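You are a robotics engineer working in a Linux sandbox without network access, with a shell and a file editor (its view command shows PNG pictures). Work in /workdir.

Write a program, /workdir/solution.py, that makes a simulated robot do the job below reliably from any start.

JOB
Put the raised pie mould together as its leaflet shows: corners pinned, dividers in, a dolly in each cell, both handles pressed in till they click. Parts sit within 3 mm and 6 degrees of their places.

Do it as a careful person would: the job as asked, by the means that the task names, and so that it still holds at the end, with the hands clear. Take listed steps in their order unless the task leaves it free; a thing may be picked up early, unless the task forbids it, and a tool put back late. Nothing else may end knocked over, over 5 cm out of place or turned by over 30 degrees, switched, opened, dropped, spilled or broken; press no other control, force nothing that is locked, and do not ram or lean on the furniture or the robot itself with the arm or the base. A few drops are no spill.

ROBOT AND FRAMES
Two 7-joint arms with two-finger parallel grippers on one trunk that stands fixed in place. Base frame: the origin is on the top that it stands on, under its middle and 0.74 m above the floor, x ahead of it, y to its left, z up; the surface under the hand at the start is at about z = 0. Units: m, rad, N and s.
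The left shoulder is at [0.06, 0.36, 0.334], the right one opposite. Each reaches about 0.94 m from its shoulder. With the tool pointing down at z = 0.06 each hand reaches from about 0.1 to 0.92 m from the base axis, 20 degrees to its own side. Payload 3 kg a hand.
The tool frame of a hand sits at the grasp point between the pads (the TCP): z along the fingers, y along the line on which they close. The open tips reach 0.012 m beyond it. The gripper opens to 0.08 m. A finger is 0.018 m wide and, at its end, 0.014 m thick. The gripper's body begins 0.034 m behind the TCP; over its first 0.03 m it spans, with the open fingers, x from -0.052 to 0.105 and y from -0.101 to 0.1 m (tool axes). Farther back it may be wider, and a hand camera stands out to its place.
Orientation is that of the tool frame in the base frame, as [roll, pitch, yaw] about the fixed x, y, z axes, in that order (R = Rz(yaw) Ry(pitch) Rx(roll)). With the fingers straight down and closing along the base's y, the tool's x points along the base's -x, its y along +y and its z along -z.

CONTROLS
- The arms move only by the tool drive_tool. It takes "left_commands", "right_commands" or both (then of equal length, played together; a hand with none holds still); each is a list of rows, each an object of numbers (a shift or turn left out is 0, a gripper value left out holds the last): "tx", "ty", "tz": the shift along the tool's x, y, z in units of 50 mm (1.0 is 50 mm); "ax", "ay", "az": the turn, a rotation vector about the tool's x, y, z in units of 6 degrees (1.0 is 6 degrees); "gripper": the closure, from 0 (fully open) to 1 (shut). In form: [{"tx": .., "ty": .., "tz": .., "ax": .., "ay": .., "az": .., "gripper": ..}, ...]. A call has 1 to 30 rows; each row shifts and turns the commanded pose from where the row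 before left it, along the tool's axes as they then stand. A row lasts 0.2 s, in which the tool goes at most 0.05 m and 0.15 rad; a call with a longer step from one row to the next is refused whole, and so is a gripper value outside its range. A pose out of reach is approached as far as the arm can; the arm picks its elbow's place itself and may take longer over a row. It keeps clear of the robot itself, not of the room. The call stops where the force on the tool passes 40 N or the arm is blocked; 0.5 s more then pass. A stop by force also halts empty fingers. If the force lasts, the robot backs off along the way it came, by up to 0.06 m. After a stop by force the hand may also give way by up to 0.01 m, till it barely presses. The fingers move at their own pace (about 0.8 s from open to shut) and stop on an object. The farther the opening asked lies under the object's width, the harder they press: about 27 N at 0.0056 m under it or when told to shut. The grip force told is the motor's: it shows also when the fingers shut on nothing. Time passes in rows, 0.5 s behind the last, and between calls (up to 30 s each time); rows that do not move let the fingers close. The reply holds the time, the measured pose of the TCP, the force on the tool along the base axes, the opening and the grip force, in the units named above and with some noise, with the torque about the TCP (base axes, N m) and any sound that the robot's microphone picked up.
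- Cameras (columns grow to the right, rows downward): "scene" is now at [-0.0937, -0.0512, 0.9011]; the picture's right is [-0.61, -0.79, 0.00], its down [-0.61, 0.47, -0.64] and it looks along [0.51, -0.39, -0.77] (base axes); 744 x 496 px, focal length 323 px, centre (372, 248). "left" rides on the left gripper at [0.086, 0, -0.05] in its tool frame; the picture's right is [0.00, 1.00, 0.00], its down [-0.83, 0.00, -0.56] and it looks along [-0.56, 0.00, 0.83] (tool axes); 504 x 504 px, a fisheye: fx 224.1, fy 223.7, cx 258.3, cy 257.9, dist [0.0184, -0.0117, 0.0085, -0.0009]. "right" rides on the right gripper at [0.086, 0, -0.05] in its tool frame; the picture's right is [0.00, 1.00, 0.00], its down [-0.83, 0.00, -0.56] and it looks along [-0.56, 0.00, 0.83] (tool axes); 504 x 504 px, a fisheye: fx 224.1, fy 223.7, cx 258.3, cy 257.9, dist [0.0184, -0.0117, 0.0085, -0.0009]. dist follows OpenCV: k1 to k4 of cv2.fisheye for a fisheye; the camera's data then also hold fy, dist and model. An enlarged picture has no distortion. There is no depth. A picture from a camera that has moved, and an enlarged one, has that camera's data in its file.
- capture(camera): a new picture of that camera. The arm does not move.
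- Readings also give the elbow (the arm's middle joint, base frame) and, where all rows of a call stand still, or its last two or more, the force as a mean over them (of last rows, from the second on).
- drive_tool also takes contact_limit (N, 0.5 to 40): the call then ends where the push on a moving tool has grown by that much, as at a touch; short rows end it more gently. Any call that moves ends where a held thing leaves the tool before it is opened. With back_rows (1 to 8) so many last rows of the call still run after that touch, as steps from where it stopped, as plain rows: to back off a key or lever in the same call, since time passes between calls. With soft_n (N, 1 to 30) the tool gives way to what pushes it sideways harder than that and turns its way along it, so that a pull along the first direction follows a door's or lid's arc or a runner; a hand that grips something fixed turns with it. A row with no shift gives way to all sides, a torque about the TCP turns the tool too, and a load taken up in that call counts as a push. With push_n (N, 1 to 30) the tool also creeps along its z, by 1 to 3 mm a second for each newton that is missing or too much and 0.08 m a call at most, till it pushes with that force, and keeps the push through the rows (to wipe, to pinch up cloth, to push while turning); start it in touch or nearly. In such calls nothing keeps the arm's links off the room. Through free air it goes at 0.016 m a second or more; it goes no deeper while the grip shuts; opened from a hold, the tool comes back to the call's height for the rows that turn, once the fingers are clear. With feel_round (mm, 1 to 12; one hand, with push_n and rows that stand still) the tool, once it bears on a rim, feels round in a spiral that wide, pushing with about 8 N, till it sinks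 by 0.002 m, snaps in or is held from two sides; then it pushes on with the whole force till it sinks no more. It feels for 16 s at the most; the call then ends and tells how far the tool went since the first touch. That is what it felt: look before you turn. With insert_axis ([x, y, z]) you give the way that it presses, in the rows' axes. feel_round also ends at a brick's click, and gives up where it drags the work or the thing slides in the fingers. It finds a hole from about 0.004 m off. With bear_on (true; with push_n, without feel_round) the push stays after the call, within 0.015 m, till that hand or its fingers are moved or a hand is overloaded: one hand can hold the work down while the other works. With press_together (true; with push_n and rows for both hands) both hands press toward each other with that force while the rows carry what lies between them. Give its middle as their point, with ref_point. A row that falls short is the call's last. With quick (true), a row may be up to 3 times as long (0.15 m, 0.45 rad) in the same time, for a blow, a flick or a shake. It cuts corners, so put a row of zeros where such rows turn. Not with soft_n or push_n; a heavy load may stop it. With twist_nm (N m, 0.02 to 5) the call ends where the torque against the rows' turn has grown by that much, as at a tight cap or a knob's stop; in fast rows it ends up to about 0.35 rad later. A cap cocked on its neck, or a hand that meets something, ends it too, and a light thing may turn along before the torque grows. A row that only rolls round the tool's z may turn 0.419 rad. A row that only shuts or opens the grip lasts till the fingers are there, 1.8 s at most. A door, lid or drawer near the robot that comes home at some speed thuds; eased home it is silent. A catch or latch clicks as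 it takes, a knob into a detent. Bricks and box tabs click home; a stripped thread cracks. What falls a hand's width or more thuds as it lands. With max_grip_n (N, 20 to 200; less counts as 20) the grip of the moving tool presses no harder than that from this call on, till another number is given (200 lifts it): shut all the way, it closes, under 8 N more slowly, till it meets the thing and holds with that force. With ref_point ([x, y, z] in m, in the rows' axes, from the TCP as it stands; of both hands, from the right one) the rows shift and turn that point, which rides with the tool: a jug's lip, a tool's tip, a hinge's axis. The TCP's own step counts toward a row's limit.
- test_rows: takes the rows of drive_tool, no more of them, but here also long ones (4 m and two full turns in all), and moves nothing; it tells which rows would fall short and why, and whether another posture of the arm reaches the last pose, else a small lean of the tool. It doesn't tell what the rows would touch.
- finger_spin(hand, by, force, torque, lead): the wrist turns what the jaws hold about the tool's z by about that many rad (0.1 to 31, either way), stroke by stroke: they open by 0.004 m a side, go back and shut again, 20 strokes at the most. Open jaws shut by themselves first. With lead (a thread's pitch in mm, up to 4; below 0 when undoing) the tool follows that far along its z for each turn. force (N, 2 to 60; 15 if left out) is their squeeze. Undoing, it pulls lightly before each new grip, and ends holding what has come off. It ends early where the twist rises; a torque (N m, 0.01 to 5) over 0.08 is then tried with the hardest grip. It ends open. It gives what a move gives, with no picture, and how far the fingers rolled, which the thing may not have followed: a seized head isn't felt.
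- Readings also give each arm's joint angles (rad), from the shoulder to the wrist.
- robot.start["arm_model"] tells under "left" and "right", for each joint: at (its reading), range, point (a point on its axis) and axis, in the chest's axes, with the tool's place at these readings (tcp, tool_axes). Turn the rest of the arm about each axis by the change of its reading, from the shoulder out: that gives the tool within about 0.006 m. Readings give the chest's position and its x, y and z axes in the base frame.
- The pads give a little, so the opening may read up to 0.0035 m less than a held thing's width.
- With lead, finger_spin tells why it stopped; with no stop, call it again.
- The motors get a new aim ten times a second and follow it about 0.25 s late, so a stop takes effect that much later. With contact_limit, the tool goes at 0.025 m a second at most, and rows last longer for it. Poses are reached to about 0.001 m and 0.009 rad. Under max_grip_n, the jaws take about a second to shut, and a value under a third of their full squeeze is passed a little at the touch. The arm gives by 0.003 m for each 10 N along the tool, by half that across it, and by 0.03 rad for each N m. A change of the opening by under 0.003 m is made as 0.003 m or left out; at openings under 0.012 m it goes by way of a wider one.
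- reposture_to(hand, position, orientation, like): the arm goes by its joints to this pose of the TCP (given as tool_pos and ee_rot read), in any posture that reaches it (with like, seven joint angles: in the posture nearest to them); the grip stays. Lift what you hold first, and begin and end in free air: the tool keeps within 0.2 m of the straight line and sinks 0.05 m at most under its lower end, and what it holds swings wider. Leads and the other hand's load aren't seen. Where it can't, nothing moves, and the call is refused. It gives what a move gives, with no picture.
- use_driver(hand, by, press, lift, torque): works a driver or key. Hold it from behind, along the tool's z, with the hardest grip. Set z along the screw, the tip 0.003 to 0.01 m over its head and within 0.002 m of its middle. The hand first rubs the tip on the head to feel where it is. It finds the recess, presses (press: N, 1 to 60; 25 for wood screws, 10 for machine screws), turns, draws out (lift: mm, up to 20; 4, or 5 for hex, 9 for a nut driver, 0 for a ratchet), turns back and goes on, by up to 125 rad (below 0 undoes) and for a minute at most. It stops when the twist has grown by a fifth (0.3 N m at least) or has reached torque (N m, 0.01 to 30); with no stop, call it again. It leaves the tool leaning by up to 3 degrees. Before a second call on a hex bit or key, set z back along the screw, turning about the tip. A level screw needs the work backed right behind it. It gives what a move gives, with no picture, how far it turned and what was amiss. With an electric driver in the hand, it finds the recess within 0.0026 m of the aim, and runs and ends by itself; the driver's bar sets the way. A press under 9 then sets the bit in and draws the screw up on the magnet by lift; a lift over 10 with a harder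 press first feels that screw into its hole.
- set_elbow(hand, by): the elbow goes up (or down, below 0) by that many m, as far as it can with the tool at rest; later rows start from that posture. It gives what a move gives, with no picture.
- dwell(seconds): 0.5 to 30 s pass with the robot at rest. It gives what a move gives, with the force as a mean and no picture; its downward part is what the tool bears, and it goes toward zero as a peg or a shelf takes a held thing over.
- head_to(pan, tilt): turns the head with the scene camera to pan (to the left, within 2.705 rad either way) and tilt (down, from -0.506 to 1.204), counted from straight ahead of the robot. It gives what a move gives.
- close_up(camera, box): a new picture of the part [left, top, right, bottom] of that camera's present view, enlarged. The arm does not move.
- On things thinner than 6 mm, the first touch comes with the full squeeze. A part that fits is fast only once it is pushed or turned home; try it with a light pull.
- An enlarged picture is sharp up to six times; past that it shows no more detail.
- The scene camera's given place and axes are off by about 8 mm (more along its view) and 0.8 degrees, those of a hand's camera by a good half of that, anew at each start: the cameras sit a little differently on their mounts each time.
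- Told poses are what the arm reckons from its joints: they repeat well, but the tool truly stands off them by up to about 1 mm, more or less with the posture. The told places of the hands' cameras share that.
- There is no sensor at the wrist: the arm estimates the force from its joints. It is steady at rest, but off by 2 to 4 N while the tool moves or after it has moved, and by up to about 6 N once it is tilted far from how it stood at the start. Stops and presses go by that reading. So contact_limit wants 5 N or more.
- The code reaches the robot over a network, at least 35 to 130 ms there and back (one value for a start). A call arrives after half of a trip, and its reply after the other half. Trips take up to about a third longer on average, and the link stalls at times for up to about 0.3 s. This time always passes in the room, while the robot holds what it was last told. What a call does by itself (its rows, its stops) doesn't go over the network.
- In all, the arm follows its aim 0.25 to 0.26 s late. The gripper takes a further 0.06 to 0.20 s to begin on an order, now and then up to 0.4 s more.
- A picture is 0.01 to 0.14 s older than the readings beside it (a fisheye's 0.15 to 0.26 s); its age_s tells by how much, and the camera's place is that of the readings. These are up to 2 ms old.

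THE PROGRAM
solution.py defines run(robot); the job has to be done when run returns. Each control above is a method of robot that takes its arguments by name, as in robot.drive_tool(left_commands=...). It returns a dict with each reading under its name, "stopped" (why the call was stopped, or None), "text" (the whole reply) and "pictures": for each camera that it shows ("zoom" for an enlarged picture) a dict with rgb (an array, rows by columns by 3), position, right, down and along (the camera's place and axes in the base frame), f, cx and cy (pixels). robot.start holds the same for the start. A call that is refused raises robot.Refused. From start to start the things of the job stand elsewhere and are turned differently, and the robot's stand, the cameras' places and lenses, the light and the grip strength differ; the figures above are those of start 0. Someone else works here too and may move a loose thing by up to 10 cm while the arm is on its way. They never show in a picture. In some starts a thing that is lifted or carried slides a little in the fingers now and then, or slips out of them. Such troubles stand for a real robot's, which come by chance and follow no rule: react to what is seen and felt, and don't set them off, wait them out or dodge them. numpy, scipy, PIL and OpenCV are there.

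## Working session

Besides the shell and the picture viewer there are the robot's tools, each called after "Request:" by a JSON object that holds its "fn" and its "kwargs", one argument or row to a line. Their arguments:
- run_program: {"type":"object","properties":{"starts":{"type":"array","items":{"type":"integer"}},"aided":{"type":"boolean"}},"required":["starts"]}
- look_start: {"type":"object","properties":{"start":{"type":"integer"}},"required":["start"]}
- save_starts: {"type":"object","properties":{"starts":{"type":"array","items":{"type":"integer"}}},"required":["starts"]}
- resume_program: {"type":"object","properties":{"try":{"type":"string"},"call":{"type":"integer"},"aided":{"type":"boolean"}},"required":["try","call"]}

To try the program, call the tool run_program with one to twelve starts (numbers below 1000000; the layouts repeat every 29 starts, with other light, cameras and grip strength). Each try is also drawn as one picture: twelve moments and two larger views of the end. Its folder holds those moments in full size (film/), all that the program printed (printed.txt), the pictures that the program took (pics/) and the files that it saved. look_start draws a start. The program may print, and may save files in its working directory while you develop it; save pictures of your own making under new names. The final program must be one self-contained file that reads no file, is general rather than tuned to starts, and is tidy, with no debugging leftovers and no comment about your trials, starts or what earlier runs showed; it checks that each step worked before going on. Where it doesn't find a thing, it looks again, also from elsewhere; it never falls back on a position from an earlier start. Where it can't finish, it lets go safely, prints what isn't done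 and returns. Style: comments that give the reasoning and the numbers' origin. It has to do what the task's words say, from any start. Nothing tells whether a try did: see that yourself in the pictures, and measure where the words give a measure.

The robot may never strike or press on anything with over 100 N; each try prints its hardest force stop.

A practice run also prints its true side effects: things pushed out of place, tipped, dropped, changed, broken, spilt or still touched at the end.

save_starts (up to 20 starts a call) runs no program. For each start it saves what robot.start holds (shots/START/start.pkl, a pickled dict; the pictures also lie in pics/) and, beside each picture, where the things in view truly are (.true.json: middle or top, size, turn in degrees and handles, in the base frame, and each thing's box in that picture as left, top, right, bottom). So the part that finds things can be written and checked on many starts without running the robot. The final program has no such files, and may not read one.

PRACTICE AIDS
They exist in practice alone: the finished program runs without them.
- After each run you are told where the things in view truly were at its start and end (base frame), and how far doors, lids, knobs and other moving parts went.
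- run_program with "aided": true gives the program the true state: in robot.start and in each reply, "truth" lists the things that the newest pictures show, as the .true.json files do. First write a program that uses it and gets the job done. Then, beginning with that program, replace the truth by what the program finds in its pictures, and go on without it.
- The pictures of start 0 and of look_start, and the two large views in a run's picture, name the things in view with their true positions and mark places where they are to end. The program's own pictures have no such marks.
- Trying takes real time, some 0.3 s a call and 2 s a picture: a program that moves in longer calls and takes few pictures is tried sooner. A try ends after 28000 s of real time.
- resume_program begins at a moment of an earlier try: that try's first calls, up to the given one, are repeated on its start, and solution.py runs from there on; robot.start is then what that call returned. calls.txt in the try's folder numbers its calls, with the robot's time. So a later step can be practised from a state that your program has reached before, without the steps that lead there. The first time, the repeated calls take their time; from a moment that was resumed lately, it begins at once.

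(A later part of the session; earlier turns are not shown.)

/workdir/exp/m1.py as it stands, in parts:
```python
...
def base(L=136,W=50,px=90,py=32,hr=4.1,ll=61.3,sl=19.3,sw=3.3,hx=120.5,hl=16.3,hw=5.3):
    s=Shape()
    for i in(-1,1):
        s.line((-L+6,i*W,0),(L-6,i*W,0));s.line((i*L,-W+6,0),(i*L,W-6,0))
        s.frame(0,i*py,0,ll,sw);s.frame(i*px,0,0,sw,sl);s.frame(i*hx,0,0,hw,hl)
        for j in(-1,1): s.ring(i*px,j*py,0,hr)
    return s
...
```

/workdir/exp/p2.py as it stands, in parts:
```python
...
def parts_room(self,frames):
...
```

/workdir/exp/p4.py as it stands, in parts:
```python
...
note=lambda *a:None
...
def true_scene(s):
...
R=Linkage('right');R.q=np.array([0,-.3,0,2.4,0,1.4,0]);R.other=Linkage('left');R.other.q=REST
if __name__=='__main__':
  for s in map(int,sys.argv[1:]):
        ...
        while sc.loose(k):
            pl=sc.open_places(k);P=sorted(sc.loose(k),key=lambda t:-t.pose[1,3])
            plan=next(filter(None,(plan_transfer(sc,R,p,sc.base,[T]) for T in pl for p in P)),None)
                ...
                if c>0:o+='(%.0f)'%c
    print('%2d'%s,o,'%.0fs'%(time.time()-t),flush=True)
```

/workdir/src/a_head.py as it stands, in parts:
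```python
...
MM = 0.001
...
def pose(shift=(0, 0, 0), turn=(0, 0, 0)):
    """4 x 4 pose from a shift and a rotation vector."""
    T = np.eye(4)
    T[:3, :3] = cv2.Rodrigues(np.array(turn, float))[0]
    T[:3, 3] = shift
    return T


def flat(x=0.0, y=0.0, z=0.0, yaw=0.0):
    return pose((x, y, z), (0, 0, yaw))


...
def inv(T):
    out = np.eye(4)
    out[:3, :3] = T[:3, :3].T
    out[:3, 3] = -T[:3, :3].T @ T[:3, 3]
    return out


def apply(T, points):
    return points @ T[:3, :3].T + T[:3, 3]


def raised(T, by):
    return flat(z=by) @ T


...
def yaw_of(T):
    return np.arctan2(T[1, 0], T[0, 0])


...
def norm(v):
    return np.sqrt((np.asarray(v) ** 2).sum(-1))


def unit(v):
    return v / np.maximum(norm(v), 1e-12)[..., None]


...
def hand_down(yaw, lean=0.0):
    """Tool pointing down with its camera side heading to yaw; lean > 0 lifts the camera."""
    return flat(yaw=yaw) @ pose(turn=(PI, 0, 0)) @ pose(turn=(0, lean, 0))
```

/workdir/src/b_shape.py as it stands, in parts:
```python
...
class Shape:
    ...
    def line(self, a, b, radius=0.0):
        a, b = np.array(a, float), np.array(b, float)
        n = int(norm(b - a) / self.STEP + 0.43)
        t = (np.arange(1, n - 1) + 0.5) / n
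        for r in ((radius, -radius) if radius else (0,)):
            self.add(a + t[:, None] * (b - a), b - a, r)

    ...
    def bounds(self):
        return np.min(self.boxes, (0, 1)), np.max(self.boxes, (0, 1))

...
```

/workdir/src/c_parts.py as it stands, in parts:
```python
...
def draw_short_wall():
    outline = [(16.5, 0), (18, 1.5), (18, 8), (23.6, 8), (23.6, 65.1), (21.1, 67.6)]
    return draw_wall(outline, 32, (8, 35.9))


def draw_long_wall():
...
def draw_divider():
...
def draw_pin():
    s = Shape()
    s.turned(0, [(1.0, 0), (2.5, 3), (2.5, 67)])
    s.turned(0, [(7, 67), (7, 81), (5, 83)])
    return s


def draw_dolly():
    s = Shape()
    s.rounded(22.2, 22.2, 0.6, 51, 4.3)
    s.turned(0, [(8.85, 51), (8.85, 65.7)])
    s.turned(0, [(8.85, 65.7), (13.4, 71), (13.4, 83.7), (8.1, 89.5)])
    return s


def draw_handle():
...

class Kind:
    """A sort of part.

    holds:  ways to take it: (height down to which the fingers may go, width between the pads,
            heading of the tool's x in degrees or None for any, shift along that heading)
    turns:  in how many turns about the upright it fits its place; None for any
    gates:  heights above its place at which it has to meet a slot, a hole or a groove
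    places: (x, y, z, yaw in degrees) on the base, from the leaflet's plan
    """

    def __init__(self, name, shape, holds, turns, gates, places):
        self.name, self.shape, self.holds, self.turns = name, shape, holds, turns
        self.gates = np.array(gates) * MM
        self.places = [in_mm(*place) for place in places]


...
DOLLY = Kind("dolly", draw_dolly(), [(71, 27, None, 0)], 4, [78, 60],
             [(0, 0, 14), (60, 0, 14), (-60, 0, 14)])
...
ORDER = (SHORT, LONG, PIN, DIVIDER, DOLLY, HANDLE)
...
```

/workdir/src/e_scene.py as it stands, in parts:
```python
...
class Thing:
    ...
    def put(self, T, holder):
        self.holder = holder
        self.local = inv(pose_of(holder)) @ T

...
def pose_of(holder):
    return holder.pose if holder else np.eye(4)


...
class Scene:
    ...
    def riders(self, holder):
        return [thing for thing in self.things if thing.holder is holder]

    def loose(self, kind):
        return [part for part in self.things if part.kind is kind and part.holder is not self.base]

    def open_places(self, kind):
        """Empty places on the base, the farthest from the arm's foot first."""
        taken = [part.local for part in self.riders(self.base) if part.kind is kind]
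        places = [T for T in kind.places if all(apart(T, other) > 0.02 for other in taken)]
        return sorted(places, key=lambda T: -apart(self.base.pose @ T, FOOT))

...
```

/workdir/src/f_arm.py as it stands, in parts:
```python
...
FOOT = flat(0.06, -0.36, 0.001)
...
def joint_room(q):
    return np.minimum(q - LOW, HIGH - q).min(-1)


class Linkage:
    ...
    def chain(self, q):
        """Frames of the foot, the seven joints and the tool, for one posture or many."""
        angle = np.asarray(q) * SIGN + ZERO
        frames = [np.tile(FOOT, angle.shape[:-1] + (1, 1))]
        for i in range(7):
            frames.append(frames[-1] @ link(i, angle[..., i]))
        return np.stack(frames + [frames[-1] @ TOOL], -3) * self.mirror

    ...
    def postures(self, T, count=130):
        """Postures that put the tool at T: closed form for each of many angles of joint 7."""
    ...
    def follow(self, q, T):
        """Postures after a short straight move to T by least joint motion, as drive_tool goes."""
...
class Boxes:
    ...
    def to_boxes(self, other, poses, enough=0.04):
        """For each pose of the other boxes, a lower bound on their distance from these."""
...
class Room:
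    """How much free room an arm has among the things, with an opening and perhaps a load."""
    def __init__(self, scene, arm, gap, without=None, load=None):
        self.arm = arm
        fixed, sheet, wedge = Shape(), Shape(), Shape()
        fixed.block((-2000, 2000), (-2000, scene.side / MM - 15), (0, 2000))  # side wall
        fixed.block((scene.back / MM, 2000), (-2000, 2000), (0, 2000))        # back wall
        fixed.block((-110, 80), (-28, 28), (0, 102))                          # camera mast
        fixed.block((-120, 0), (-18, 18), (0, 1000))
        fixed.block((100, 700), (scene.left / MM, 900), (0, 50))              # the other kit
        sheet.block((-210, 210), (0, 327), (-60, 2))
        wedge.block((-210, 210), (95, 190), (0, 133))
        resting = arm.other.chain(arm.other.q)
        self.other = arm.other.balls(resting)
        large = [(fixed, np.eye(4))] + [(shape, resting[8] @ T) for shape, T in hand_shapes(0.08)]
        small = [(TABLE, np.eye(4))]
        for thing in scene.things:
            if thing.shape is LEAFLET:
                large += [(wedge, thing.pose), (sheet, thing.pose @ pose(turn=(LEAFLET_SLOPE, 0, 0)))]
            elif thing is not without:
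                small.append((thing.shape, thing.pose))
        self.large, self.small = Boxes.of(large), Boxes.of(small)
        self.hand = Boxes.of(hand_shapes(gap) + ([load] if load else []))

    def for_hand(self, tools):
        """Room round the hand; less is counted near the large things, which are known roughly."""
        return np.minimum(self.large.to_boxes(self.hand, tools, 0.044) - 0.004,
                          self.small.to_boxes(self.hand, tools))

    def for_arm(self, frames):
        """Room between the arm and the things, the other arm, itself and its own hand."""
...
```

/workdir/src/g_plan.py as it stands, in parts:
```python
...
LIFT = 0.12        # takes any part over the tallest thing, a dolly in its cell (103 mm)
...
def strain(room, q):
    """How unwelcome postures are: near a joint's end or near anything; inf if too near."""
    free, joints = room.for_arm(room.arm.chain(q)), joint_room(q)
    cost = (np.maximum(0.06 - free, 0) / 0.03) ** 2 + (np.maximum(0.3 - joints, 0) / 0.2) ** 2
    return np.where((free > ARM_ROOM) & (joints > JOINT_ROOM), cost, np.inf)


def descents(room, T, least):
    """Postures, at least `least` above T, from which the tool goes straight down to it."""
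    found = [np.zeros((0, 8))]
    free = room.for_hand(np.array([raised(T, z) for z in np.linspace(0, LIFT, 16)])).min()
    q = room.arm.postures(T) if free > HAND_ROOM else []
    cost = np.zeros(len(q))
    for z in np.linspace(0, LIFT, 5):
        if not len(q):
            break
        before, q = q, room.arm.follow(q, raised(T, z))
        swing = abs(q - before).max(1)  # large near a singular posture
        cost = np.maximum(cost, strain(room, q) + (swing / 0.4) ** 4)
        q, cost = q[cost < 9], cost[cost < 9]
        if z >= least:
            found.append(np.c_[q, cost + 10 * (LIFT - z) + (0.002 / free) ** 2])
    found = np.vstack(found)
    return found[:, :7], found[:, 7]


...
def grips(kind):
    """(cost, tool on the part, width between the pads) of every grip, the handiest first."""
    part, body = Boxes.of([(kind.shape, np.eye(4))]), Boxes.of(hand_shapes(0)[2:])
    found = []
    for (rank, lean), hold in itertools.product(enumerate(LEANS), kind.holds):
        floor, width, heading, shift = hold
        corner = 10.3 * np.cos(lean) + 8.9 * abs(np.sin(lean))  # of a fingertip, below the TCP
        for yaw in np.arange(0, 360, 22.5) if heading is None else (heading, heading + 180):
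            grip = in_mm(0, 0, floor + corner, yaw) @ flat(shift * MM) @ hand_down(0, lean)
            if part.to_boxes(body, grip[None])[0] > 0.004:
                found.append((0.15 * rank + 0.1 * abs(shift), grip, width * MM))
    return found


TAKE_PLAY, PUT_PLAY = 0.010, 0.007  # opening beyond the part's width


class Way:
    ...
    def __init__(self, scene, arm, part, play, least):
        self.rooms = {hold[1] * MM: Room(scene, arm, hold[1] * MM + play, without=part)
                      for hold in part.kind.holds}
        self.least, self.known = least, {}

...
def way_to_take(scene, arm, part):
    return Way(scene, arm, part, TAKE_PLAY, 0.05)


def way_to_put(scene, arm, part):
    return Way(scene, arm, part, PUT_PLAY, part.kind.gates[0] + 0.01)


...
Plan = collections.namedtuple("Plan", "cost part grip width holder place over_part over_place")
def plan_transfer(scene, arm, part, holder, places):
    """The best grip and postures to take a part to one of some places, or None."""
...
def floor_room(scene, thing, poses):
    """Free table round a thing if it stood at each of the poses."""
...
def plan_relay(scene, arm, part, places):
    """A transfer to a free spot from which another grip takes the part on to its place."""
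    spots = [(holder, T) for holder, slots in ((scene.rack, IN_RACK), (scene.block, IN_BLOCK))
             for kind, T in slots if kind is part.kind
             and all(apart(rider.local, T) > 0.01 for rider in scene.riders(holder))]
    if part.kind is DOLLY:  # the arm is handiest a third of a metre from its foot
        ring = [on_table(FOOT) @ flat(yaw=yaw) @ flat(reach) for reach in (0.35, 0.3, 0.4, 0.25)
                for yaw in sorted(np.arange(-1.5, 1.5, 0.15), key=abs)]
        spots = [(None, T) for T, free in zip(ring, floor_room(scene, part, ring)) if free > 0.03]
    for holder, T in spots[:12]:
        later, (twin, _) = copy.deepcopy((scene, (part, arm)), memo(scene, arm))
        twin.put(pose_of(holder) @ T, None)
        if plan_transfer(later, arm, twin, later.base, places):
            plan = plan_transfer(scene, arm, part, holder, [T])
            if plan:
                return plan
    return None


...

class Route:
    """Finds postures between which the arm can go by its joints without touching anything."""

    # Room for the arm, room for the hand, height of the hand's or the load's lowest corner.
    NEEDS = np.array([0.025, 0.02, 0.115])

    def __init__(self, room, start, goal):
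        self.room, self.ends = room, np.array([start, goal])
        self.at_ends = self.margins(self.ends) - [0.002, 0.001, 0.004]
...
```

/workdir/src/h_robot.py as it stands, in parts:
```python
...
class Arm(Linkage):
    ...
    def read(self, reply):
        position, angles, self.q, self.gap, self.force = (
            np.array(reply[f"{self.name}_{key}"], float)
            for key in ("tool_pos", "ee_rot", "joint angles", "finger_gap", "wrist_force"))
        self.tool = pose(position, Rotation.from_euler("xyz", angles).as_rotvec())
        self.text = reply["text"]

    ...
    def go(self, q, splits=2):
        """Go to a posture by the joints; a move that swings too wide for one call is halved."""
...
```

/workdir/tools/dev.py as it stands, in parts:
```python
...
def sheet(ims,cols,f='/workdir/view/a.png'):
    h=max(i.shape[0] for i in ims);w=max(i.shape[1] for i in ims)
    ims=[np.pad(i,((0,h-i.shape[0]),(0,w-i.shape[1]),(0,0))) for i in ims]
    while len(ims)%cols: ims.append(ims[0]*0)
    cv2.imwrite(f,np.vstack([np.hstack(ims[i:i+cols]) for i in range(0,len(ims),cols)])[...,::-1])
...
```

```bash
cd /workdir && export OMP_NUM_THREADS=1 && cat exp/p2.py; cat > exp/p5.py <<'E'
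exec(open('/workdir/exp/p4.py').read().split("if __name__")[0])
def drawscene(sc,txt,S=600):
    im=np.full((480,560,3),255,np.uint8)
    px=lambda x,y:(int((0.03-y)*S),int((0.76-x)*S))
    for t in sc.things:
        lo,hi=t.shape.bounds();P=apply(t.pose,np.array([(lo[0],lo[1],0),(hi[0],lo[1],0),(hi[0],hi[1],0),(lo[0],hi[1],0)]))
        cv2.polylines(im,[np.array([px(*p[:2]) for p in P])],True,{'base':(0,0,255),'dolly':(255,140,0)}.get(t.name,(0,0,0)),1)
    for r in(.07,.19):cv2.circle(im,px(.06,-.36),int(r*S),(255,0,0))
    cv2.line(im,px(0,sc.side),px(.72,sc.side),(0,0,0),2);cv2.putText(im,txt,(5,20),0,.6,(0,0,0),2);cv2.rectangle(im,(0,0),(559,479),(0,0,0));return im
if __name__=='__main__': sheet([drawscene(true_scene(int(s)),s) for s in sys.argv[1:]],3)
E
python exp/p5.py 9 12 19 20 24 26 13 2 23
```

```text
src=open('/workdir/exp/p1.py').read();exec(src[:src.index("if __name__")])
LEANS=(0,.1,.2,.3,.45,.6,.7,.8,.9,1.0,1.2,-.1,-.2,-.35,-.5,-.65,-.8)
def parts_room(self,frames):
        balls, r = self.arm.balls(frames), BALL_RADIUS
        trunk, moving = BALL_FRAME <= 2, BALL_FRAME > 0
        wrist, before_wrist = slice(-12, None), slice(0, -9)
        lg=(self.large.to_points(balls[:, moving]) - r[moving])
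        sm=(self.small.to_points(balls[:, ~trunk]) - r[~trunk]).min(1)
        itself = norm(balls[:, wrist, None] - balls[:, None, trunk]) - r[trunk] - r[wrist, None]
        hand = self.hand.to_points((balls[:, before_wrist] - frames[:, 8, None, :3, 3]) @ frames[:, 8, :3, :3])-r[before_wrist]
        return 'large %.3f(f%d %s) small %.3f self %.3f hand %.3f'%(lg.min(),BALL_FRAME[moving][lg.argmin()],balls[0,moving][lg.argmin()].round(2),sm[0],itself.min(),hand.min())
for s,k,i in ((15,DOLLY,2),(22,DOLLY,2),(23,DOLLY,2),(24,DOLLY,2),(26,DOLLY,2),(18,DIVIDER,0),(24,DIVIDER,1),(8,DIVIDER,1)):
    sc=true_scene(s);part=sorted([t for t in sc.things if t.kind is k],key=lambda t:-t.pose[1,3])[i]
    sc.things=[t for t in sc.things if not t.kind or ORDER.index(t.kind)>ORDER.index(k) or t is part or (t.kind is k and k is not DOLLY)]
    room=Room(sc,R,k.holds[0][1]*MM+.01,part);out=[]
    print(s,k.name,part.pose[:2,3],'r %.3f'%norm(part.pose[:2,3]-[.06,-.36]),'side',sc.side)
    for e,g,w in grips(k):
        T=part.pose@g
        if room.for_hand(T[None])[0]<.002: continue
        q=R.postures(T,400)
        if not len(q): continue
        q2=R.follow(R.follow(q,raised(T,.03)),raised(T,.06));ok=joint_room(q2)>.03
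        if not ok.any(): continue
        f=np.minimum(room.for_arm(R.chain(q[ok])),room.for_arm(R.chain(q2[ok])));j=f.argmax()
        out.append((f[j],np.arcsin(T[2,0]),np.degrees(yaw_of(T)),q[ok][j]))
    for o in sorted(out,key=lambda o:-o[0])[:3]: print('   %.3f lean %.2f yaw %.0f'%o[:3],o[3].round(1),parts_room(room,R.chain(o[3][None])))
```

View /workdir/view/a.png

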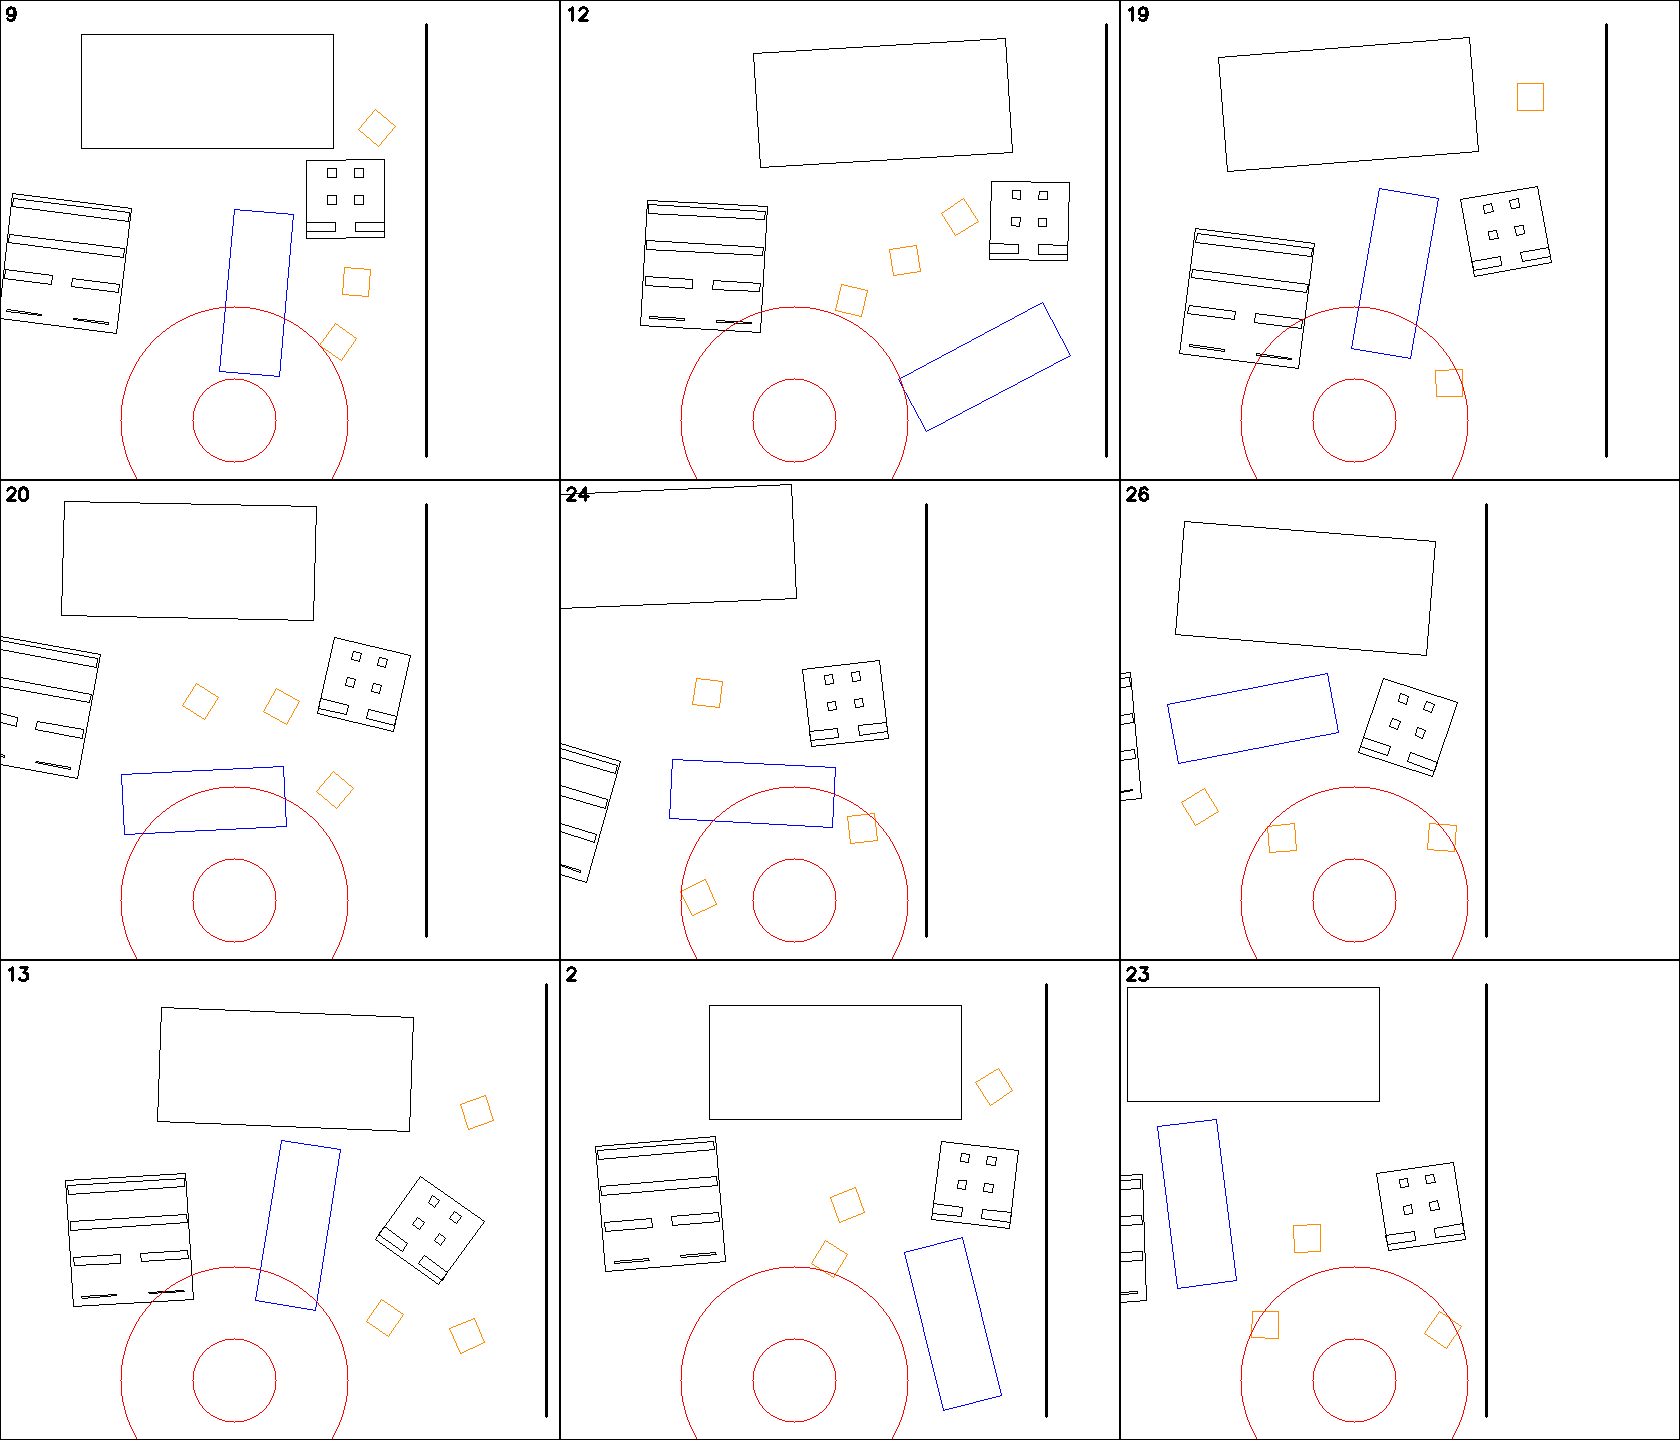

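```bash
cd /workdir && export OMP_NUM_THREADS=1 && cat > exp/p6.py <<'E'
exec(open('/workdir/exp/p4.py').read().split("if __name__")[0])
src=open('/workdir/exp/p2.py').read();exec(src[src.index('def parts_room'):src.index('for s,k,i')])
for s in map(int,sys.argv[1:]):
    sc=true_scene(s);part=sorted(sc.loose(DOLLY),key=lambda t:t.pose[1,3])[0]
    for k in ORDER[:4]:
        for p,T in zip(sc.loose(k),k.places): p.put(sc.base.pose@T,sc.base)
    sc.things=[t for t in sc.things if t.kind is not DOLLY or t is part]
    room=Room(sc,R,.037,part);print(s,part.pose[:2,3],np.degrees(yaw_of(part.pose)))
    for tilt in (0,.1,-.1,.2,-.2,.35,-.35):
      out=[]
      for yaw in np.radians(np.arange(0,360,7.5)):
        for lean in np.arange(-1.2,1.6,.1):
          T=flat(*part.pose[:2,3],.071+10.3e-3*np.cos(lean)+8.9e-3*abs(np.sin(lean)))@hand_down(yaw,lean)@pose(turn=(tilt,0,0))
          if room.for_hand(T[None])[0]<.002: continue
          q=R.postures(T,300)
          if not len(q): continue
          q2=R.follow(R.follow(q,raised(T,.03)),raised(T,.06));ok=joint_room(q2)>.03
          if not ok.any(): continue
          f=np.minimum(room.for_arm(R.chain(q[ok])),room.for_arm(R.chain(q2[ok])));j=f.argmax()
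          out.append((f[j],lean,np.degrees(yaw),q[ok][j]))
      for o in sorted(out,key=lambda o:-o[0])[:6 if tilt==0 else 1]: print(tilt,'   %.3f lean %.2f yaw %.0f'%o[:3],o[3].round(1),parts_room(room,R.chain(o[3][None])))
E
(python exp/p6.py 23 > /tmp/a.txt & python exp/p6.py 26 > /tmp/b.txt; wait); cat /tmp/a.txt /tmp/b.txt
```

```text
23 [ 0.144 -0.509] 146.0
0    0.005 lean 1.20 yaw 210 [ 0.7  0.4 -0.9  3.  -0.5  1.  -0.2] large 0.093(f7 [ 0.24 -0.45  0.13]) small 0.030 self 0.056 hand 0.005
0    0.003 lean 1.30 yaw 210 [ 0.2  0.3 -0.4  2.9 -0.7  1.2 -0.1] large 0.095(f7 [ 0.25 -0.45  0.11]) small 0.014 self 0.082 hand 0.003
0    -0.003 lean 1.40 yaw 210 [ 1.6  1.3 -0.9  2.8  0.7  1.3 -1.2] large 0.026(f3 [ 0.08 -0.03  0.31]) small -0.003 self 0.088 hand 0.001
0    -0.004 lean -0.40 yaw 45 [-2.5 -0.3  2.2  2.9  2.8 -0.2 -0.8] large 0.012(f5 [ 0.29 -0.53  0.27]) small 0.127 self -0.000 hand -0.003
0    -0.005 lean -1.10 yaw 30 [ 0.8  0.3 -1.   3.  -0.6  1.  -3.3] large 0.090(f7 [ 0.24 -0.45  0.14]) small 0.043 self 0.034 hand 0.006
0    -0.006 lean 1.30 yaw 218 [-0.8  0.4  0.6  2.9 -1.   1.4  0.2] large 0.018(f4 [ 0.2  -0.52  0.59]) small 0.016 self 0.032 hand -0.006
0.1    0.007 lean 1.20 yaw 202 [-0.4  0.2  0.1  2.9 -0.8  1.2  0. ] large 0.070(f4 [ 0.19 -0.46  0.62]) small 0.029 self 0.063 hand 0.007
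-0.1    0.003 lean 1.20 yaw 218 [-2.5 -0.3  2.3  3.  -0.6  1.  -0.2] large 0.095(f7 [ 0.24 -0.45  0.13]) small 0.030 self 0.065 hand 0.003
0.2    0.008 lean 1.30 yaw 195 [-0.2  0.3 -0.1  2.8 -0.7  1.3  0. ] large 0.085(f4 [ 0.22 -0.45  0.61]) small 0.012 self 0.088 hand 0.008
-0.2    0.002 lean 1.20 yaw 225 [ 0.8  0.4 -0.9  3.  -0.6  1.  -0.3] large 0.098(f7 [ 0.24 -0.45  0.13]) small 0.029 self 0.050 hand 0.002
0.35    0.008 lean 1.10 yaw 188 [ 0.7  0.3 -0.9  3.  -0.6  1.  -0. ] large 0.091(f7 [ 0.24 -0.45  0.14]) small 0.039 self 0.043 hand 0.008
-0.35    0.008 lean 1.10 yaw 232 [-2.4 -0.3  2.2  3.  -0.6  1.  -0.4] large 0.092(f7 [ 0.24 -0.45  0.14]) small 0.040 self 0.051 hand 0.008
26 [ 0.164 -0.507] 86.0
0    0.020 lean 1.10 yaw 210 [-0.5  0.2  0.2  2.9 -0.8  1.2 -0. ] large 0.072(f4 [ 0.16 -0.46  0.63]) small 0.032 self 0.053 hand 0.020
0    0.020 lean 1.20 yaw 210 [ 1.2  0.7 -1.   2.9 -0.   0.9 -0.6] large 0.095(f7 [ 0.26 -0.45  0.13]) small 0.020 self 0.071 hand 0.021
0    0.019 lean 1.00 yaw 210 [ 1.   0.2 -1.3  3.  -0.6  0.9 -0.3] large 0.089(f7 [ 0.25 -0.46  0.15]) small 0.044 self 0.025 hand 0.019
0    0.010 lean 1.20 yaw 218 [-0.6  0.2  0.4  2.9 -0.9  1.3  0. ] large 0.059(f4 [ 0.19 -0.48  0.62]) small 0.025 self 0.043 hand 0.010
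0    0.009 lean -0.30 yaw 45 [-0.4  0.1  0.2  3.   2.2 -0.3 -0. ] large 0.063(f7 [ 0.19 -0.48  0.2 ]) small 0.113 self 0.064 hand 0.009
0    0.009 lean 1.30 yaw 218 [ 2.6 -0.3 -2.8  2.8 -0.9  1.4  0.1] large 0.054(f4 [ 0.22 -0.48  0.6 ]) small 0.014 self 0.065 hand 0.009
0.1    0.022 lean 1.10 yaw 202 [ 0.4  0.2 -0.6  2.9 -0.7  1.1 -0.1] large 0.091(f7 [ 0.26 -0.45  0.14]) small 0.031 self 0.070 hand 0.022
-0.1    0.019 lean 1.10 yaw 218 [-0.2  0.2 -0.   2.9 -0.8  1.1 -0.1] large 0.087(f4 [ 0.17 -0.45  0.63]) small 0.032 self 0.064 hand 0.019
0.2    0.025 lean 1.10 yaw 195 [-0.5  0.2  0.2  2.9 -0.8  1.2  0.1] large 0.072(f4 [ 0.17 -0.46  0.63]) small 0.030 self 0.062 hand 0.025
-0.2    0.019 lean 1.10 yaw 225 [-2.4 -0.3  2.2  3.  -0.6  1.  -0.3] large 0.096(f7 [ 0.26 -0.45  0.14]) small 0.032 self 0.058 hand 0.019
0.35    0.023 lean 1.10 yaw 188 [-0.4  0.2  0.1  2.9 -0.8  1.2  0.1] large 0.075(f4 [ 0.17 -0.46  0.63]) small 0.029 self 0.064 hand 0.023
-0.35    0.035 lean 0.00 yaw 315 [ 0.   0.2 -0.2  3.   2.2 -0.3  1.5] large 0.068(f7 [ 0.19 -0.48  0.2 ]) small 0.108 self 0.050 hand 0.052
```

```bash
cd /workdir && export OMP_NUM_THREADS=1 && python - <<'E'
s=open('exp/p6.py').read()
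s=s.replace("for tilt in (0,.1,-.1,.2,-.2,.35,-.35):","for tilt,off,back in ((.72,0,0),(-.72,0,0),(.5,0,0),(-.5,0,0),(0,0,.004),(0,.005,.004),(0,-.005,.004),(0,.01,.004),(0,-.01,.004)):")
s=s.replace(".071+10.3e-3*np.cos(lean)+8.9e-3*abs(np.sin(lean)))@hand_down(yaw,lean)@pose(turn=(tilt,0,0))",".0775)@hand_down(yaw)@pose(turn=(tilt,0,0))@pose(turn=(0,lean,0))@flat(0,off,-back)")
s=s.replace("[:6 if tilt==0 else 1]: print(tilt,","[:2]: print(tilt,off,back,").replace("    for tilt,off","    for tilt,off").replace("      out=[]","      out=[];room=Room(sc,R,.038+2*abs(off),part)")
open('exp/p6.py','w').write(s)
E
(python exp/p6.py 23 > /tmp/a.txt & python exp/p6.py 26 > /tmp/b.txt; wait); cat /tmp/a.txt /tmp/b.txt | cut -c1-175
```

```text
23 [ 0.144 -0.509] 146.0
0.72 0 0    0.040 lean -0.30 yaw 68 [-1.6 -1.6  2.   2.9  1.2  1.6  0.4] large 0.040(f7 [ 0.23 -0.51  0.17]) small 0.068 self 0.073 hand 0.046
0.72 0 0    0.039 lean -0.20 yaw 75 [-1.6 -1.5  2.   3.   1.2  1.5  0.4] large 0.039(f7 [ 0.23 -0.51  0.17]) small 0.073 self 0.065 hand 0.051
-0.72 0 0    0.029 lean -1.00 yaw 0 [-1.8 -1.1  2.1  2.9  0.6  1.1 -3.4] large 0.079(f7 [ 0.25 -0.47  0.13]) small 0.029 self 0.082 hand 0.037
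-0.72 0 0    0.024 lean -1.00 yaw 7 [-2.7 -0.3  2.5  3.  -0.7  1.  -2.5] large 0.092(f7 [ 0.24 -0.45  0.13]) small 0.032 self 0.062 hand 0.024
0.5 0 0    0.010 lean 1.10 yaw 195 [-0.   0.2 -0.3  2.9 -0.8  1.1  0.5] large 0.090(f7 [ 0.24 -0.46  0.13]) small 0.030 self 0.069 hand 0.010
0.5 0 0    0.004 lean 1.30 yaw 202 [-1.7 -1.2  2.2  2.9  0.6  1.1 -0.5] large 0.065(f3 [ 0.11 -0.08  0.39]) small 0.004 self 0.088 hand 0.004
-0.5 0 0    0.003 lean -0.50 yaw 7 [ 0.7  0.6 -0.6  2.8  2.7 -0.3  0.5] large 0.095(f7 [ 0.2  -0.45  0.17]) small 0.072 self 0.040 hand 0.003
-0.5 0 0    -0.004 lean -0.60 yaw 15 [ 1.   1.  -1.2  2.8 -2.5 -0.4 -1. ] large 0.043(f5 [ 0.25 -0.5   0.29]) small 0.088 self 0.033 hand -0.004
0 0 0.004    0.007 lean 1.10 yaw 210 [ 0.7  0.3 -0.9  3.  -0.6  1.  -0.2] large 0.092(f7 [ 0.24 -0.45  0.13]) small 0.038 self 0.041 hand 0.007
0 0 0.004    0.005 lean 1.20 yaw 210 [-0.8  0.3  0.5  2.9 -0.9  1.3  0.1] large 0.034(f4 [ 0.18 -0.5   0.61]) small 0.025 self 0.039 hand 0.005
0 0.005 0.004    0.009 lean 1.30 yaw 202 [-1.9 -0.9  2.2  2.9  0.3  1.1 -0.8] large 0.087(f7 [ 0.25 -0.46  0.11]) small 0.009 self 0.100 hand 0.013
0 0.005 0.004    0.001 lean 1.20 yaw 210 [-2.6 -0.3  2.5  2.9 -0.6  1.1 -0.1] large 0.099(f7 [ 0.24 -0.45  0.12]) small 0.026 self 0.070 hand 0.001
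0 -0.005 0.004    0.008 lean 1.30 yaw 210 [ 0.7  0.5 -0.8  2.9 -0.4  1.  -0.3] large 0.092(f7 [ 0.25 -0.45  0.11]) small 0.009 self 0.081 hand 0.008
0 -0.005 0.004    -0.000 lean 1.20 yaw 218 [-2.3 -0.4  2.3  3.  -0.6  1.  -0.2] large 0.104(f7 [ 0.24 -0.44  0.12]) small 0.026 self 0.054 hand -0.000
0 0.01 0.004    0.011 lean 1.20 yaw 202 [-0.1  0.3 -0.2  2.9 -0.7  1.2 -0. ] large 0.090(f7 [ 0.25 -0.45  0.12]) small 0.024 self 0.086 hand 0.011
0 0.01 0.004    0.009 lean 1.30 yaw 202 [-1.7 -1.2  2.2  2.8  0.7  1.3 -1.1] large 0.066(f3 [ 0.11 -0.07  0.37]) small 0.009 self 0.096 hand 0.010
0 -0.01 0.004    0.004 lean 1.20 yaw 218 [-2.6 -0.3  2.4  3.  -0.7  1.  -0.1] large 0.100(f7 [ 0.24 -0.45  0.12]) small 0.026 self 0.058 hand 0.004
0 -0.01 0.004    0.003 lean 1.30 yaw 218 [-2.3 -0.5  2.3  2.9 -0.5  1.  -0.3] large 0.102(f7 [ 0.25 -0.44  0.11]) small 0.010 self 0.068 hand 0.003
26 [ 0.164 -0.507] 86.0
0.72 0 0    0.043 lean -0.60 yaw 53 [-1.7 -1.3  2.   2.9  0.9  1.3  0.9] large 0.052(f7 [ 0.26 -0.49  0.15]) small 0.043 self 0.087 hand 0.046
0.72 0 0    0.042 lean -0.40 yaw 60 [-0.7  0.   0.1  3.  -0.6  0.9  1.9] large 0.042(f7 [ 0.25 -0.5   0.16]) small 0.053 self 0.064 hand 0.050
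-0.72 0 0    0.033 lean -0.60 yaw 338 [ 0.4  0.1 -0.9  3.  -0.7  0.9 -2.3] large 0.073(f7 [ 0.25 -0.47  0.15]) small 0.045 self 0.046 hand 0.077
-0.72 0 0    0.022 lean -0.40 yaw 0 [-2.3 -0.7  2.6  2.8  2.7 -0.4  0.8] large 0.112(f7 [ 0.21 -0.43  0.16]) small 0.046 self 0.058 hand 0.027
0.5 0 0    0.033 lean -0.40 yaw 53 [-1.6 -1.6  1.9  3.   1.3  1.6  0.7] large 0.043(f7 [ 0.24 -0.5   0.18]) small 0.071 self 0.059 hand 0.034
0.5 0 0    0.033 lean -0.90 yaw 38 [ 1.2  0.7 -1.2  2.9  0.2  0.9  1.8] large 0.067(f7 [ 0.26 -0.48  0.14]) small 0.034 self 0.061 hand 0.033
-0.5 0 0    0.033 lean 0.90 yaw 218 [ 0.   0.1 -0.4  2.9 -0.6  1.  -0.7] large 0.067(f7 [ 0.26 -0.48  0.14]) small 0.034 self 0.086 hand 0.033
-0.5 0 0    0.028 lean 0.80 yaw 225 [-1.6 -1.2  2.   2.9  0.9  1.1 -1.9] large 0.069(f3 [ 0.11 -0.08  0.39]) small 0.041 self 0.068 hand 0.028
0 0 0.004    0.022 lean 1.10 yaw 210 [ 0.5  0.2 -0.7  2.9 -0.6  1.  -0.2] large 0.094(f7 [ 0.26 -0.45  0.13]) small 0.027 self 0.067 hand 0.022
0 0 0.004    0.020 lean 1.00 yaw 210 [ 0.5  0.1 -0.8  3.  -0.7  1.  -0.1] large 0.091(f7 [ 0.26 -0.45  0.15]) small 0.039 self 0.048 hand 0.020
0 0.005 0.004    0.018 lean 1.10 yaw 210 [-2.6 -0.2  2.4  2.9 -0.6  1.  -0.2] large 0.098(f7 [ 0.26 -0.45  0.13]) small 0.029 self 0.068 hand 0.018
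0 0.005 0.004    0.017 lean 1.20 yaw 210 [ 0.4  0.3 -0.6  2.9 -0.6  1.1 -0.1] large 0.101(f7 [ 0.26 -0.44  0.12]) small 0.017 self 0.085 hand 0.018
0 -0.005 0.004    0.016 lean 1.10 yaw 218 [ 0.4  0.2 -0.6  3.  -0.8  1.  -0.1] large 0.101(f1 [ 0.09 -0.43  0.33]) small 0.030 self 0.055 hand 0.016
0 -0.005 0.004    0.015 lean 1.20 yaw 218 [ 0.3  0.3 -0.5  2.9 -0.8  1.1 -0.1] large 0.099(f1 [ 0.08 -0.44  0.33]) small 0.019 self 0.073 hand 0.015
0 0.01 0.004    0.025 lean 1.10 yaw 202 [ 0.2  0.2 -0.5  2.9 -0.6  1.1 -0.1] large 0.090(f7 [ 0.26 -0.45  0.13]) small 0.026 self 0.090 hand 0.025
0 0.01 0.004    0.022 lean 1.00 yaw 202 [-0.4  0.1  0.1  2.9 -0.7  1.1 -0.1] large 0.081(f4 [ 0.15 -0.45  0.64]) small 0.038 self 0.060 hand 0.022
0 -0.01 0.004    0.021 lean 1.10 yaw 218 [-0.4  0.2  0.1  2.9 -0.9  1.1 -0. ] large 0.081(f4 [ 0.17 -0.45  0.63]) small 0.029 self 0.053 hand 0.021
0 -0.01 0.004    0.017 lean 1.20 yaw 218 [-1.6 -1.1  2.2  2.9  0.5  1.  -1.1] large 0.063(f3 [ 0.12 -0.04  0.41]) small 0.017 self 0.082 hand 0.019
```

```bash
cd /workdir && export OMP_NUM_THREADS=1 && python - <<'E'
s=open('src/c_parts.py').read()
a=s.index("class Kind:");b=s.index("ORDER = ")
s=s[:a]+'''# A way to take a part.  floor: height on the part down to which the fingertips go.  width: between
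# the pads.  heading: of the tool's x in degrees, None for any.  shift: along that heading.
# slant: of the line on which the fingers close; with it, floor is the height of the TCP itself.
Hold = collections.namedtuple("Hold", "floor width heading shift slant", defaults=(0, 0, 0))


class Kind:
    """A sort of part.

    turns:  in how many turns about the upright it fits its place; None for any
    gates:  heights above its place at which it has to meet a slot, a hole or a groove
    places: (x, y, z, yaw in degrees) on the base, from the leaflet's plan
    """

    def __init__(self, name, shape, holds, turns, gates, places):
        self.name, self.shape, self.holds, self.turns = name, shape, holds, turns
        self.gates = np.array(gates) * MM
        self.places = [in_mm(*place) for place in places]


def in_mm(x, y, z, yaw=0):
    return flat(x * MM, y * MM, z * MM, np.radians(yaw))


SHORT = Kind("short wall", draw_short_wall(), [Hold(47, 4)], 2, [8],
             [(90, 0, 6, 90), (-90, 0, 6, 90)])
LONG = Kind("long wall", draw_long_wall(), [Hold(48, 4)], 1, [32, 8],
            [(0, 32, 6, 0), (0, -32, 6, 180)])
PIN = Kind("pin", draw_pin(), [Hold(70, 14, None)], None, [67],
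           [(x, y, 7) for x in (90, -90) for y in (32, -32)])
DIVIDER = Kind("divider", draw_divider(), [Hold(60, 3)], 2, [60],
               [(30, 0, 14, 90), (-30, 0, 14, 90)])
# The knob's two cones face each other at 0.72 rad: held so, the hand fits into a corner.
DOLLY = Kind("dolly", draw_dolly(),
             [Hold(71, 27, None), Hold(78, 29, None, 0, 0.72), Hold(78, 29, None, 0, -0.72)],
             4, [78], [(0, 0, 14), (60, 0, 14), (-60, 0, 14)])
# Beside the short wall there is room only for fingers that hold a handle by its ends.
HANDLE = Kind("handle", draw_handle(),
              [Hold(22, 48, 90), Hold(24, 48, 90, 4), Hold(24, 48, 90, -4), Hold(20, 16)], 2, [8],
              [(120, 0, 6, 90), (-120, 0, 6, 90)])
'''+s[b:]
open('src/c_parts.py','w').write(s)

s=open('src/f_arm.py').read()
s=s.replace("elif thing is not without:","elif without is None or without not in (thing, thing.holder):")
open('src/f_arm.py','w').write(s)

s=open('src/e_scene.py').read()
s=s.replace('''    def loose(self''','''    def imagine(self):
        """A copy of the scene in which things can be moved about, and each thing's twin in it."""
        later, twin = copy.copy(self), {thing: copy.copy(thing) for thing in self.things}
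        later.things, later.base = list(twin.values()), twin[self.base]
        for thing in later.things:
            thing.holder = twin.get(thing.holder, thing.holder)
        return later, twin

    def loose(self''')
open('src/e_scene.py','w').write(s)

s=open('src/g_plan.py').read()
s=s.replace('''def descents(room, T, least):''','''def backed(T, by):
    """A tool pose drawn back: straight up, or as steeply as slanting pads allow."""
    up, closing = np.eye(3)[2], T[:3, 1]
    return pose(by * unit(up - closing * closing[2] * (abs(closing[2]) > 0.4))) @ T


def descents(room, T, least):''')
s=s.replace("[raised(T, z) for z in np.linspace(0, LIFT, 16)]","[backed(T, z) for z in np.linspace(0, LIFT, 16)]").replace("room.arm.follow(q, raised(T, z))","room.arm.follow(q, backed(T, z))")
a=s.index("        floor, width, heading, shift = hold");b=s.index("TAKE_PLAY, PUT")
s=s[:a]+'''        corner = 10.3 * np.cos(lean) + 8.9 * abs(np.sin(lean))  # of a fingertip, below the TCP
        hand = flat(hold.shift * MM) @ pose(turn=(hold.slant, 0, 0)) @ hand_down(0, lean)
        for yaw in np.arange(0, 360, 22.5 if hold.heading is None else 180) + (hold.heading or 0):
            grip = in_mm(0, 0, hold.floor + (0 if hold.slant else corner), yaw) @ hand
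            if part.to_boxes(body, grip[None])[0] > 0.004:
                cost = 0.15 * rank + 0.1 * abs(hold.shift) + 5 * abs(hold.slant)
                found.append((cost, grip, hold.width * MM))
    return sorted(found, key=lambda row: row[0])


'''+s[b:]
s=s.replace("hold[1] * MM","hold.width * MM")
a=s.index("        later, (twin, _) = copy.deepcopy");b=s.index("class Route")
s=s[:a]+'''        later, twin = scene.imagine()
        twin[part].put(pose_of(holder) @ T, None)
        if plan_transfer(later, arm, twin[part], later.base, places):
            plan = plan_transfer(scene, arm, part, holder, [T])
            if plan:
                return plan
    return None


def hardship(scene, arm, T, enough=np.inf):
    """How hard the outer places still to be filled are to reach if the base stands at T."""
    later, total = scene.imagine()[0], 0
    later.base.put(T, None)
    for kind in ORDER:
        for part, place in zip(later.loose(kind), later.open_places(kind)):
            if kind in (SHORT, LONG, HANDLE) and total < enough:
                putting, cost = way_to_put(later, arm, part), 30  # 30: not at all
                for _, grip, width in grips(kind):
                    if cost > 2.5:                                # 2.5: with ease
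                        cost = putting(T @ place @ grip, width)[1].min(initial=cost)
                total += max(cost - 2.5, 0)
            part.put(T @ place, later.base)
    return total


def tow_path(start, change):
    return [start @ flat(*change * share) for share in np.linspace(0, 1, 7)[1:]]


def plan_tow(scene, arm, part):
    """A grip on a part in the base to drag the base by, if that makes the rest easier."""
    base, best = scene.base, None
    steps = np.arange(-0.15, 0.151, 0.015)
    # A part at the base's end can only pull it lengthwise; a long wall is near its middle.
    sideways, turns = (steps, np.arange(-0.45, 0.46, 0.15)) if part.kind is LONG else ([0], [0])
    changes = np.array(list(itertools.product(steps, sideways, [0], turns)))
    ends = np.array([base.pose @ flat(*change) for change in changes])
    price = 4 + 40 * norm(changes[:, :2]) + 10 * abs(changes[:, 3])
    # A quick guess at the hardship, to pick the few moves that are worth working out.
    spots = (ends[:, None] @ np.array(HANDLE.places + LONG.places))[..., :2, 3]
    crowding = (np.maximum(0.215 - norm(spots - FOOT[:2, 3]), 0)
                + np.maximum(scene.side + 0.15 - spots[..., 1], 0)).sum(1)
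    needed = min(floor_room(scene, base, [base.pose])[0], 0.008) - 0.001
    free = np.flatnonzero(floor_room(scene, base, ends) > needed)
    least = hardship(scene, arm, base.pose)
    for i in sorted(free, key=lambda i: price[i] + 300 * crowding[i])[:25]:
        path = tow_path(base.pose, changes[i])
        if price[i] < least and floor_room(scene, base, path).min() > needed:
            cost = price[i] + hardship(scene, arm, ends[i], least - price[i])
            plan = cost < least and plan_drag(scene, arm, part, path)
            if plan:
                least, best = cost, plan
    note('tow', least, best and (inv(base.pose) @ best.place)[:2, 3], best and yaw_of(inv(base.pose) @ best.place))
    return best


def plan_drag(scene, arm, part, path):
    """The handiest grip on a part in the base with which the arm can follow the base's path."""
    taking, best = way_to_take(scene, arm, part), None
    for extra, grip, width in grips(part.kind):
        over, cost = taking(part.pose @ grip, width)
        room = Room(scene, arm, width + TAKE_PLAY, without=scene.base)
        tools = [T @ part.local @ grip for T in [scene.base.pose] + path]
        tools.append(backed(tools[-1], 0.05))
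        if len(over) and room.for_hand(np.array(tools)).min() > 0.008:
            q = over
            for T in tools:
                q = arm.follow(q, T)
                cost = np.maximum(cost, strain(room, q))
            cost = cost + extra + 0.3 * abs(over - arm.q).max(1)
            if cost.min() < (best.cost if best else np.inf):
                best = Plan(cost.min(), part, grip, width, None, path[-1], over[cost.argmin()], None)
    return best


def plan_next(scene, arm, kind):
    """The next transfer of a part of that kind: to its place, or else to a spot on the way."""
    parts = sorted(scene.loose(kind), key=lambda part: -part.pose[1, 3])  # by the wall last
    parts, places = scene.riders(arm) or parts, scene.open_places(kind)
    plans = itertools.chain(
        (plan_transfer(scene, arm, part, scene.base, [T]) for T in places for part in parts),
        (plan_relay(scene, arm, part, places) for part in parts))
    return next(filter(None, plans), None)


'''+s[b:]
open('src/g_plan.py','w').write(s)
s=open('exp/p4.py').read()
a=s.index("            pl=sc.open");b=s.index("    print('%2d'")
s=s[:a]+'''            pl=sc.open_places(k);plan=plan_next(sc,R,k)
            if plan: o+=' %s%.0f'%('R'*(plan.holder is not sc.base),plan.cost);part=plan.part;part.put(pose_of(plan.holder)@plan.place,plan.holder);R.q=plan.over_place
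            else: o+=' X';sc.loose(k)[0].put(sc.base.pose@pl[0],sc.base);continue
            if k in(SHORT,LONG,HANDLE) and len(pl)==2:
                p=plan_tow(sc,R,part)
                if p: d=inv(sc.base.pose)@p.place;sc.base.put(p.place,None);o+=f' T{(d[:2,3]*1000).round()}{yaw_of(d):.2f}({p.cost:.0f})'
'''+s[b:]
open('exp/p4.py','w').write(s)
E
(timeout 570 python exp/p4.py 9 12 20 23 8 14 25 28 > /tmp/a.txt 2>&1 &  timeout 570 python exp/p4.py 19 13 24 26 21 11 17 27 > /tmp/b.txt 2>&1; wait); sort -n /tmp/a.txt /tmp/b.txt
```

```text
 8  | 2 T[90.  0.]-0.00(1) 4 | 1 2 | 1 1 2 2 | 2 6 | 1 1 1 | 2 R1 7 40s
 9  | 2 T[-75.   0.]-0.00(1) 4 | 1 T[-15.  -0.]0.30(1) 2 | 1 1 2 2 | 1 2 | 2 1 5 | X X 39s
11  | 1 T[30.  0.]-0.00(0) 3 | 2 2 | 1 1 2 3 | 1 2 | 1 1 3 | 2 R3 8 52s
12  | 1 4 | 1 T[-0. -0.]0.30(0) 1 | 1 1 1 2 | 2 4 | 2 1 1 | 2 R1 5 45s
13  | 1 5 | 1 T[ 15. -45.]0.00(0) 2 | 1 1 2 2 | 2 4 | 1 1 2 | 2 6 36s
14  | 1 T[-45.   0.]0.00(0) 3 | 1 2 | 1 1 2 2 | 1 2 | 2 3 5 | 2 7 38s
17  | 2 T[-30.   0.]0.00(0) 5 | 2 2 | 1 1 2 3 | 2 4 | 1 1 2 | 2 R1 7 56s
19  | 1 T[15.  0.]-0.00(0) 11 | 2 T[ 30. -15.]-0.00(1) 2 | 1 1 2 2 | 2 4 | 3 2 | 2 8 44s
20  | 3 5 | 4 T[ 15. -60.]-0.00(5) 4 | 2 2 2 3 | 2 2 | 2 3 3 | 2 R1 2 52s
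21  | 1 T[90.  0.]0.00(0) 3 | 1 2 | 1 1 2 2 | 1 2 | 1 2 4 | 2 7 46s
23  | 1 1 | 1 0 | 1 1 1 2 | 1 1 | 3 2 R6 1 | 3 R4 4 29s
24  | 3 T[-45.   0.]0.00(1) 4 | 2 T[-30.  30.]0.00(1) 5 | 1 2 2 3 | 2 4 | 4 2 9 | 2 R4 7 51s
25  | 2 4 | 2 2 | 1 1 2 3 | 2 4 | 1 1 3 | 2 R2 3 35s
26  | 1 1 | 0 2 | 1 1 1 2 | 1 0 | 1 5 R8 1 | 2 6 30s
27  | 2 4 | 1 2 | 1 1 2 2 | 2 5 | 1 1 4 | 2 6 28s
28  | 1 2 | 1 1 | 1 1 1 2 | 1 2 | 3 1 | 2 R2 2 23s
```

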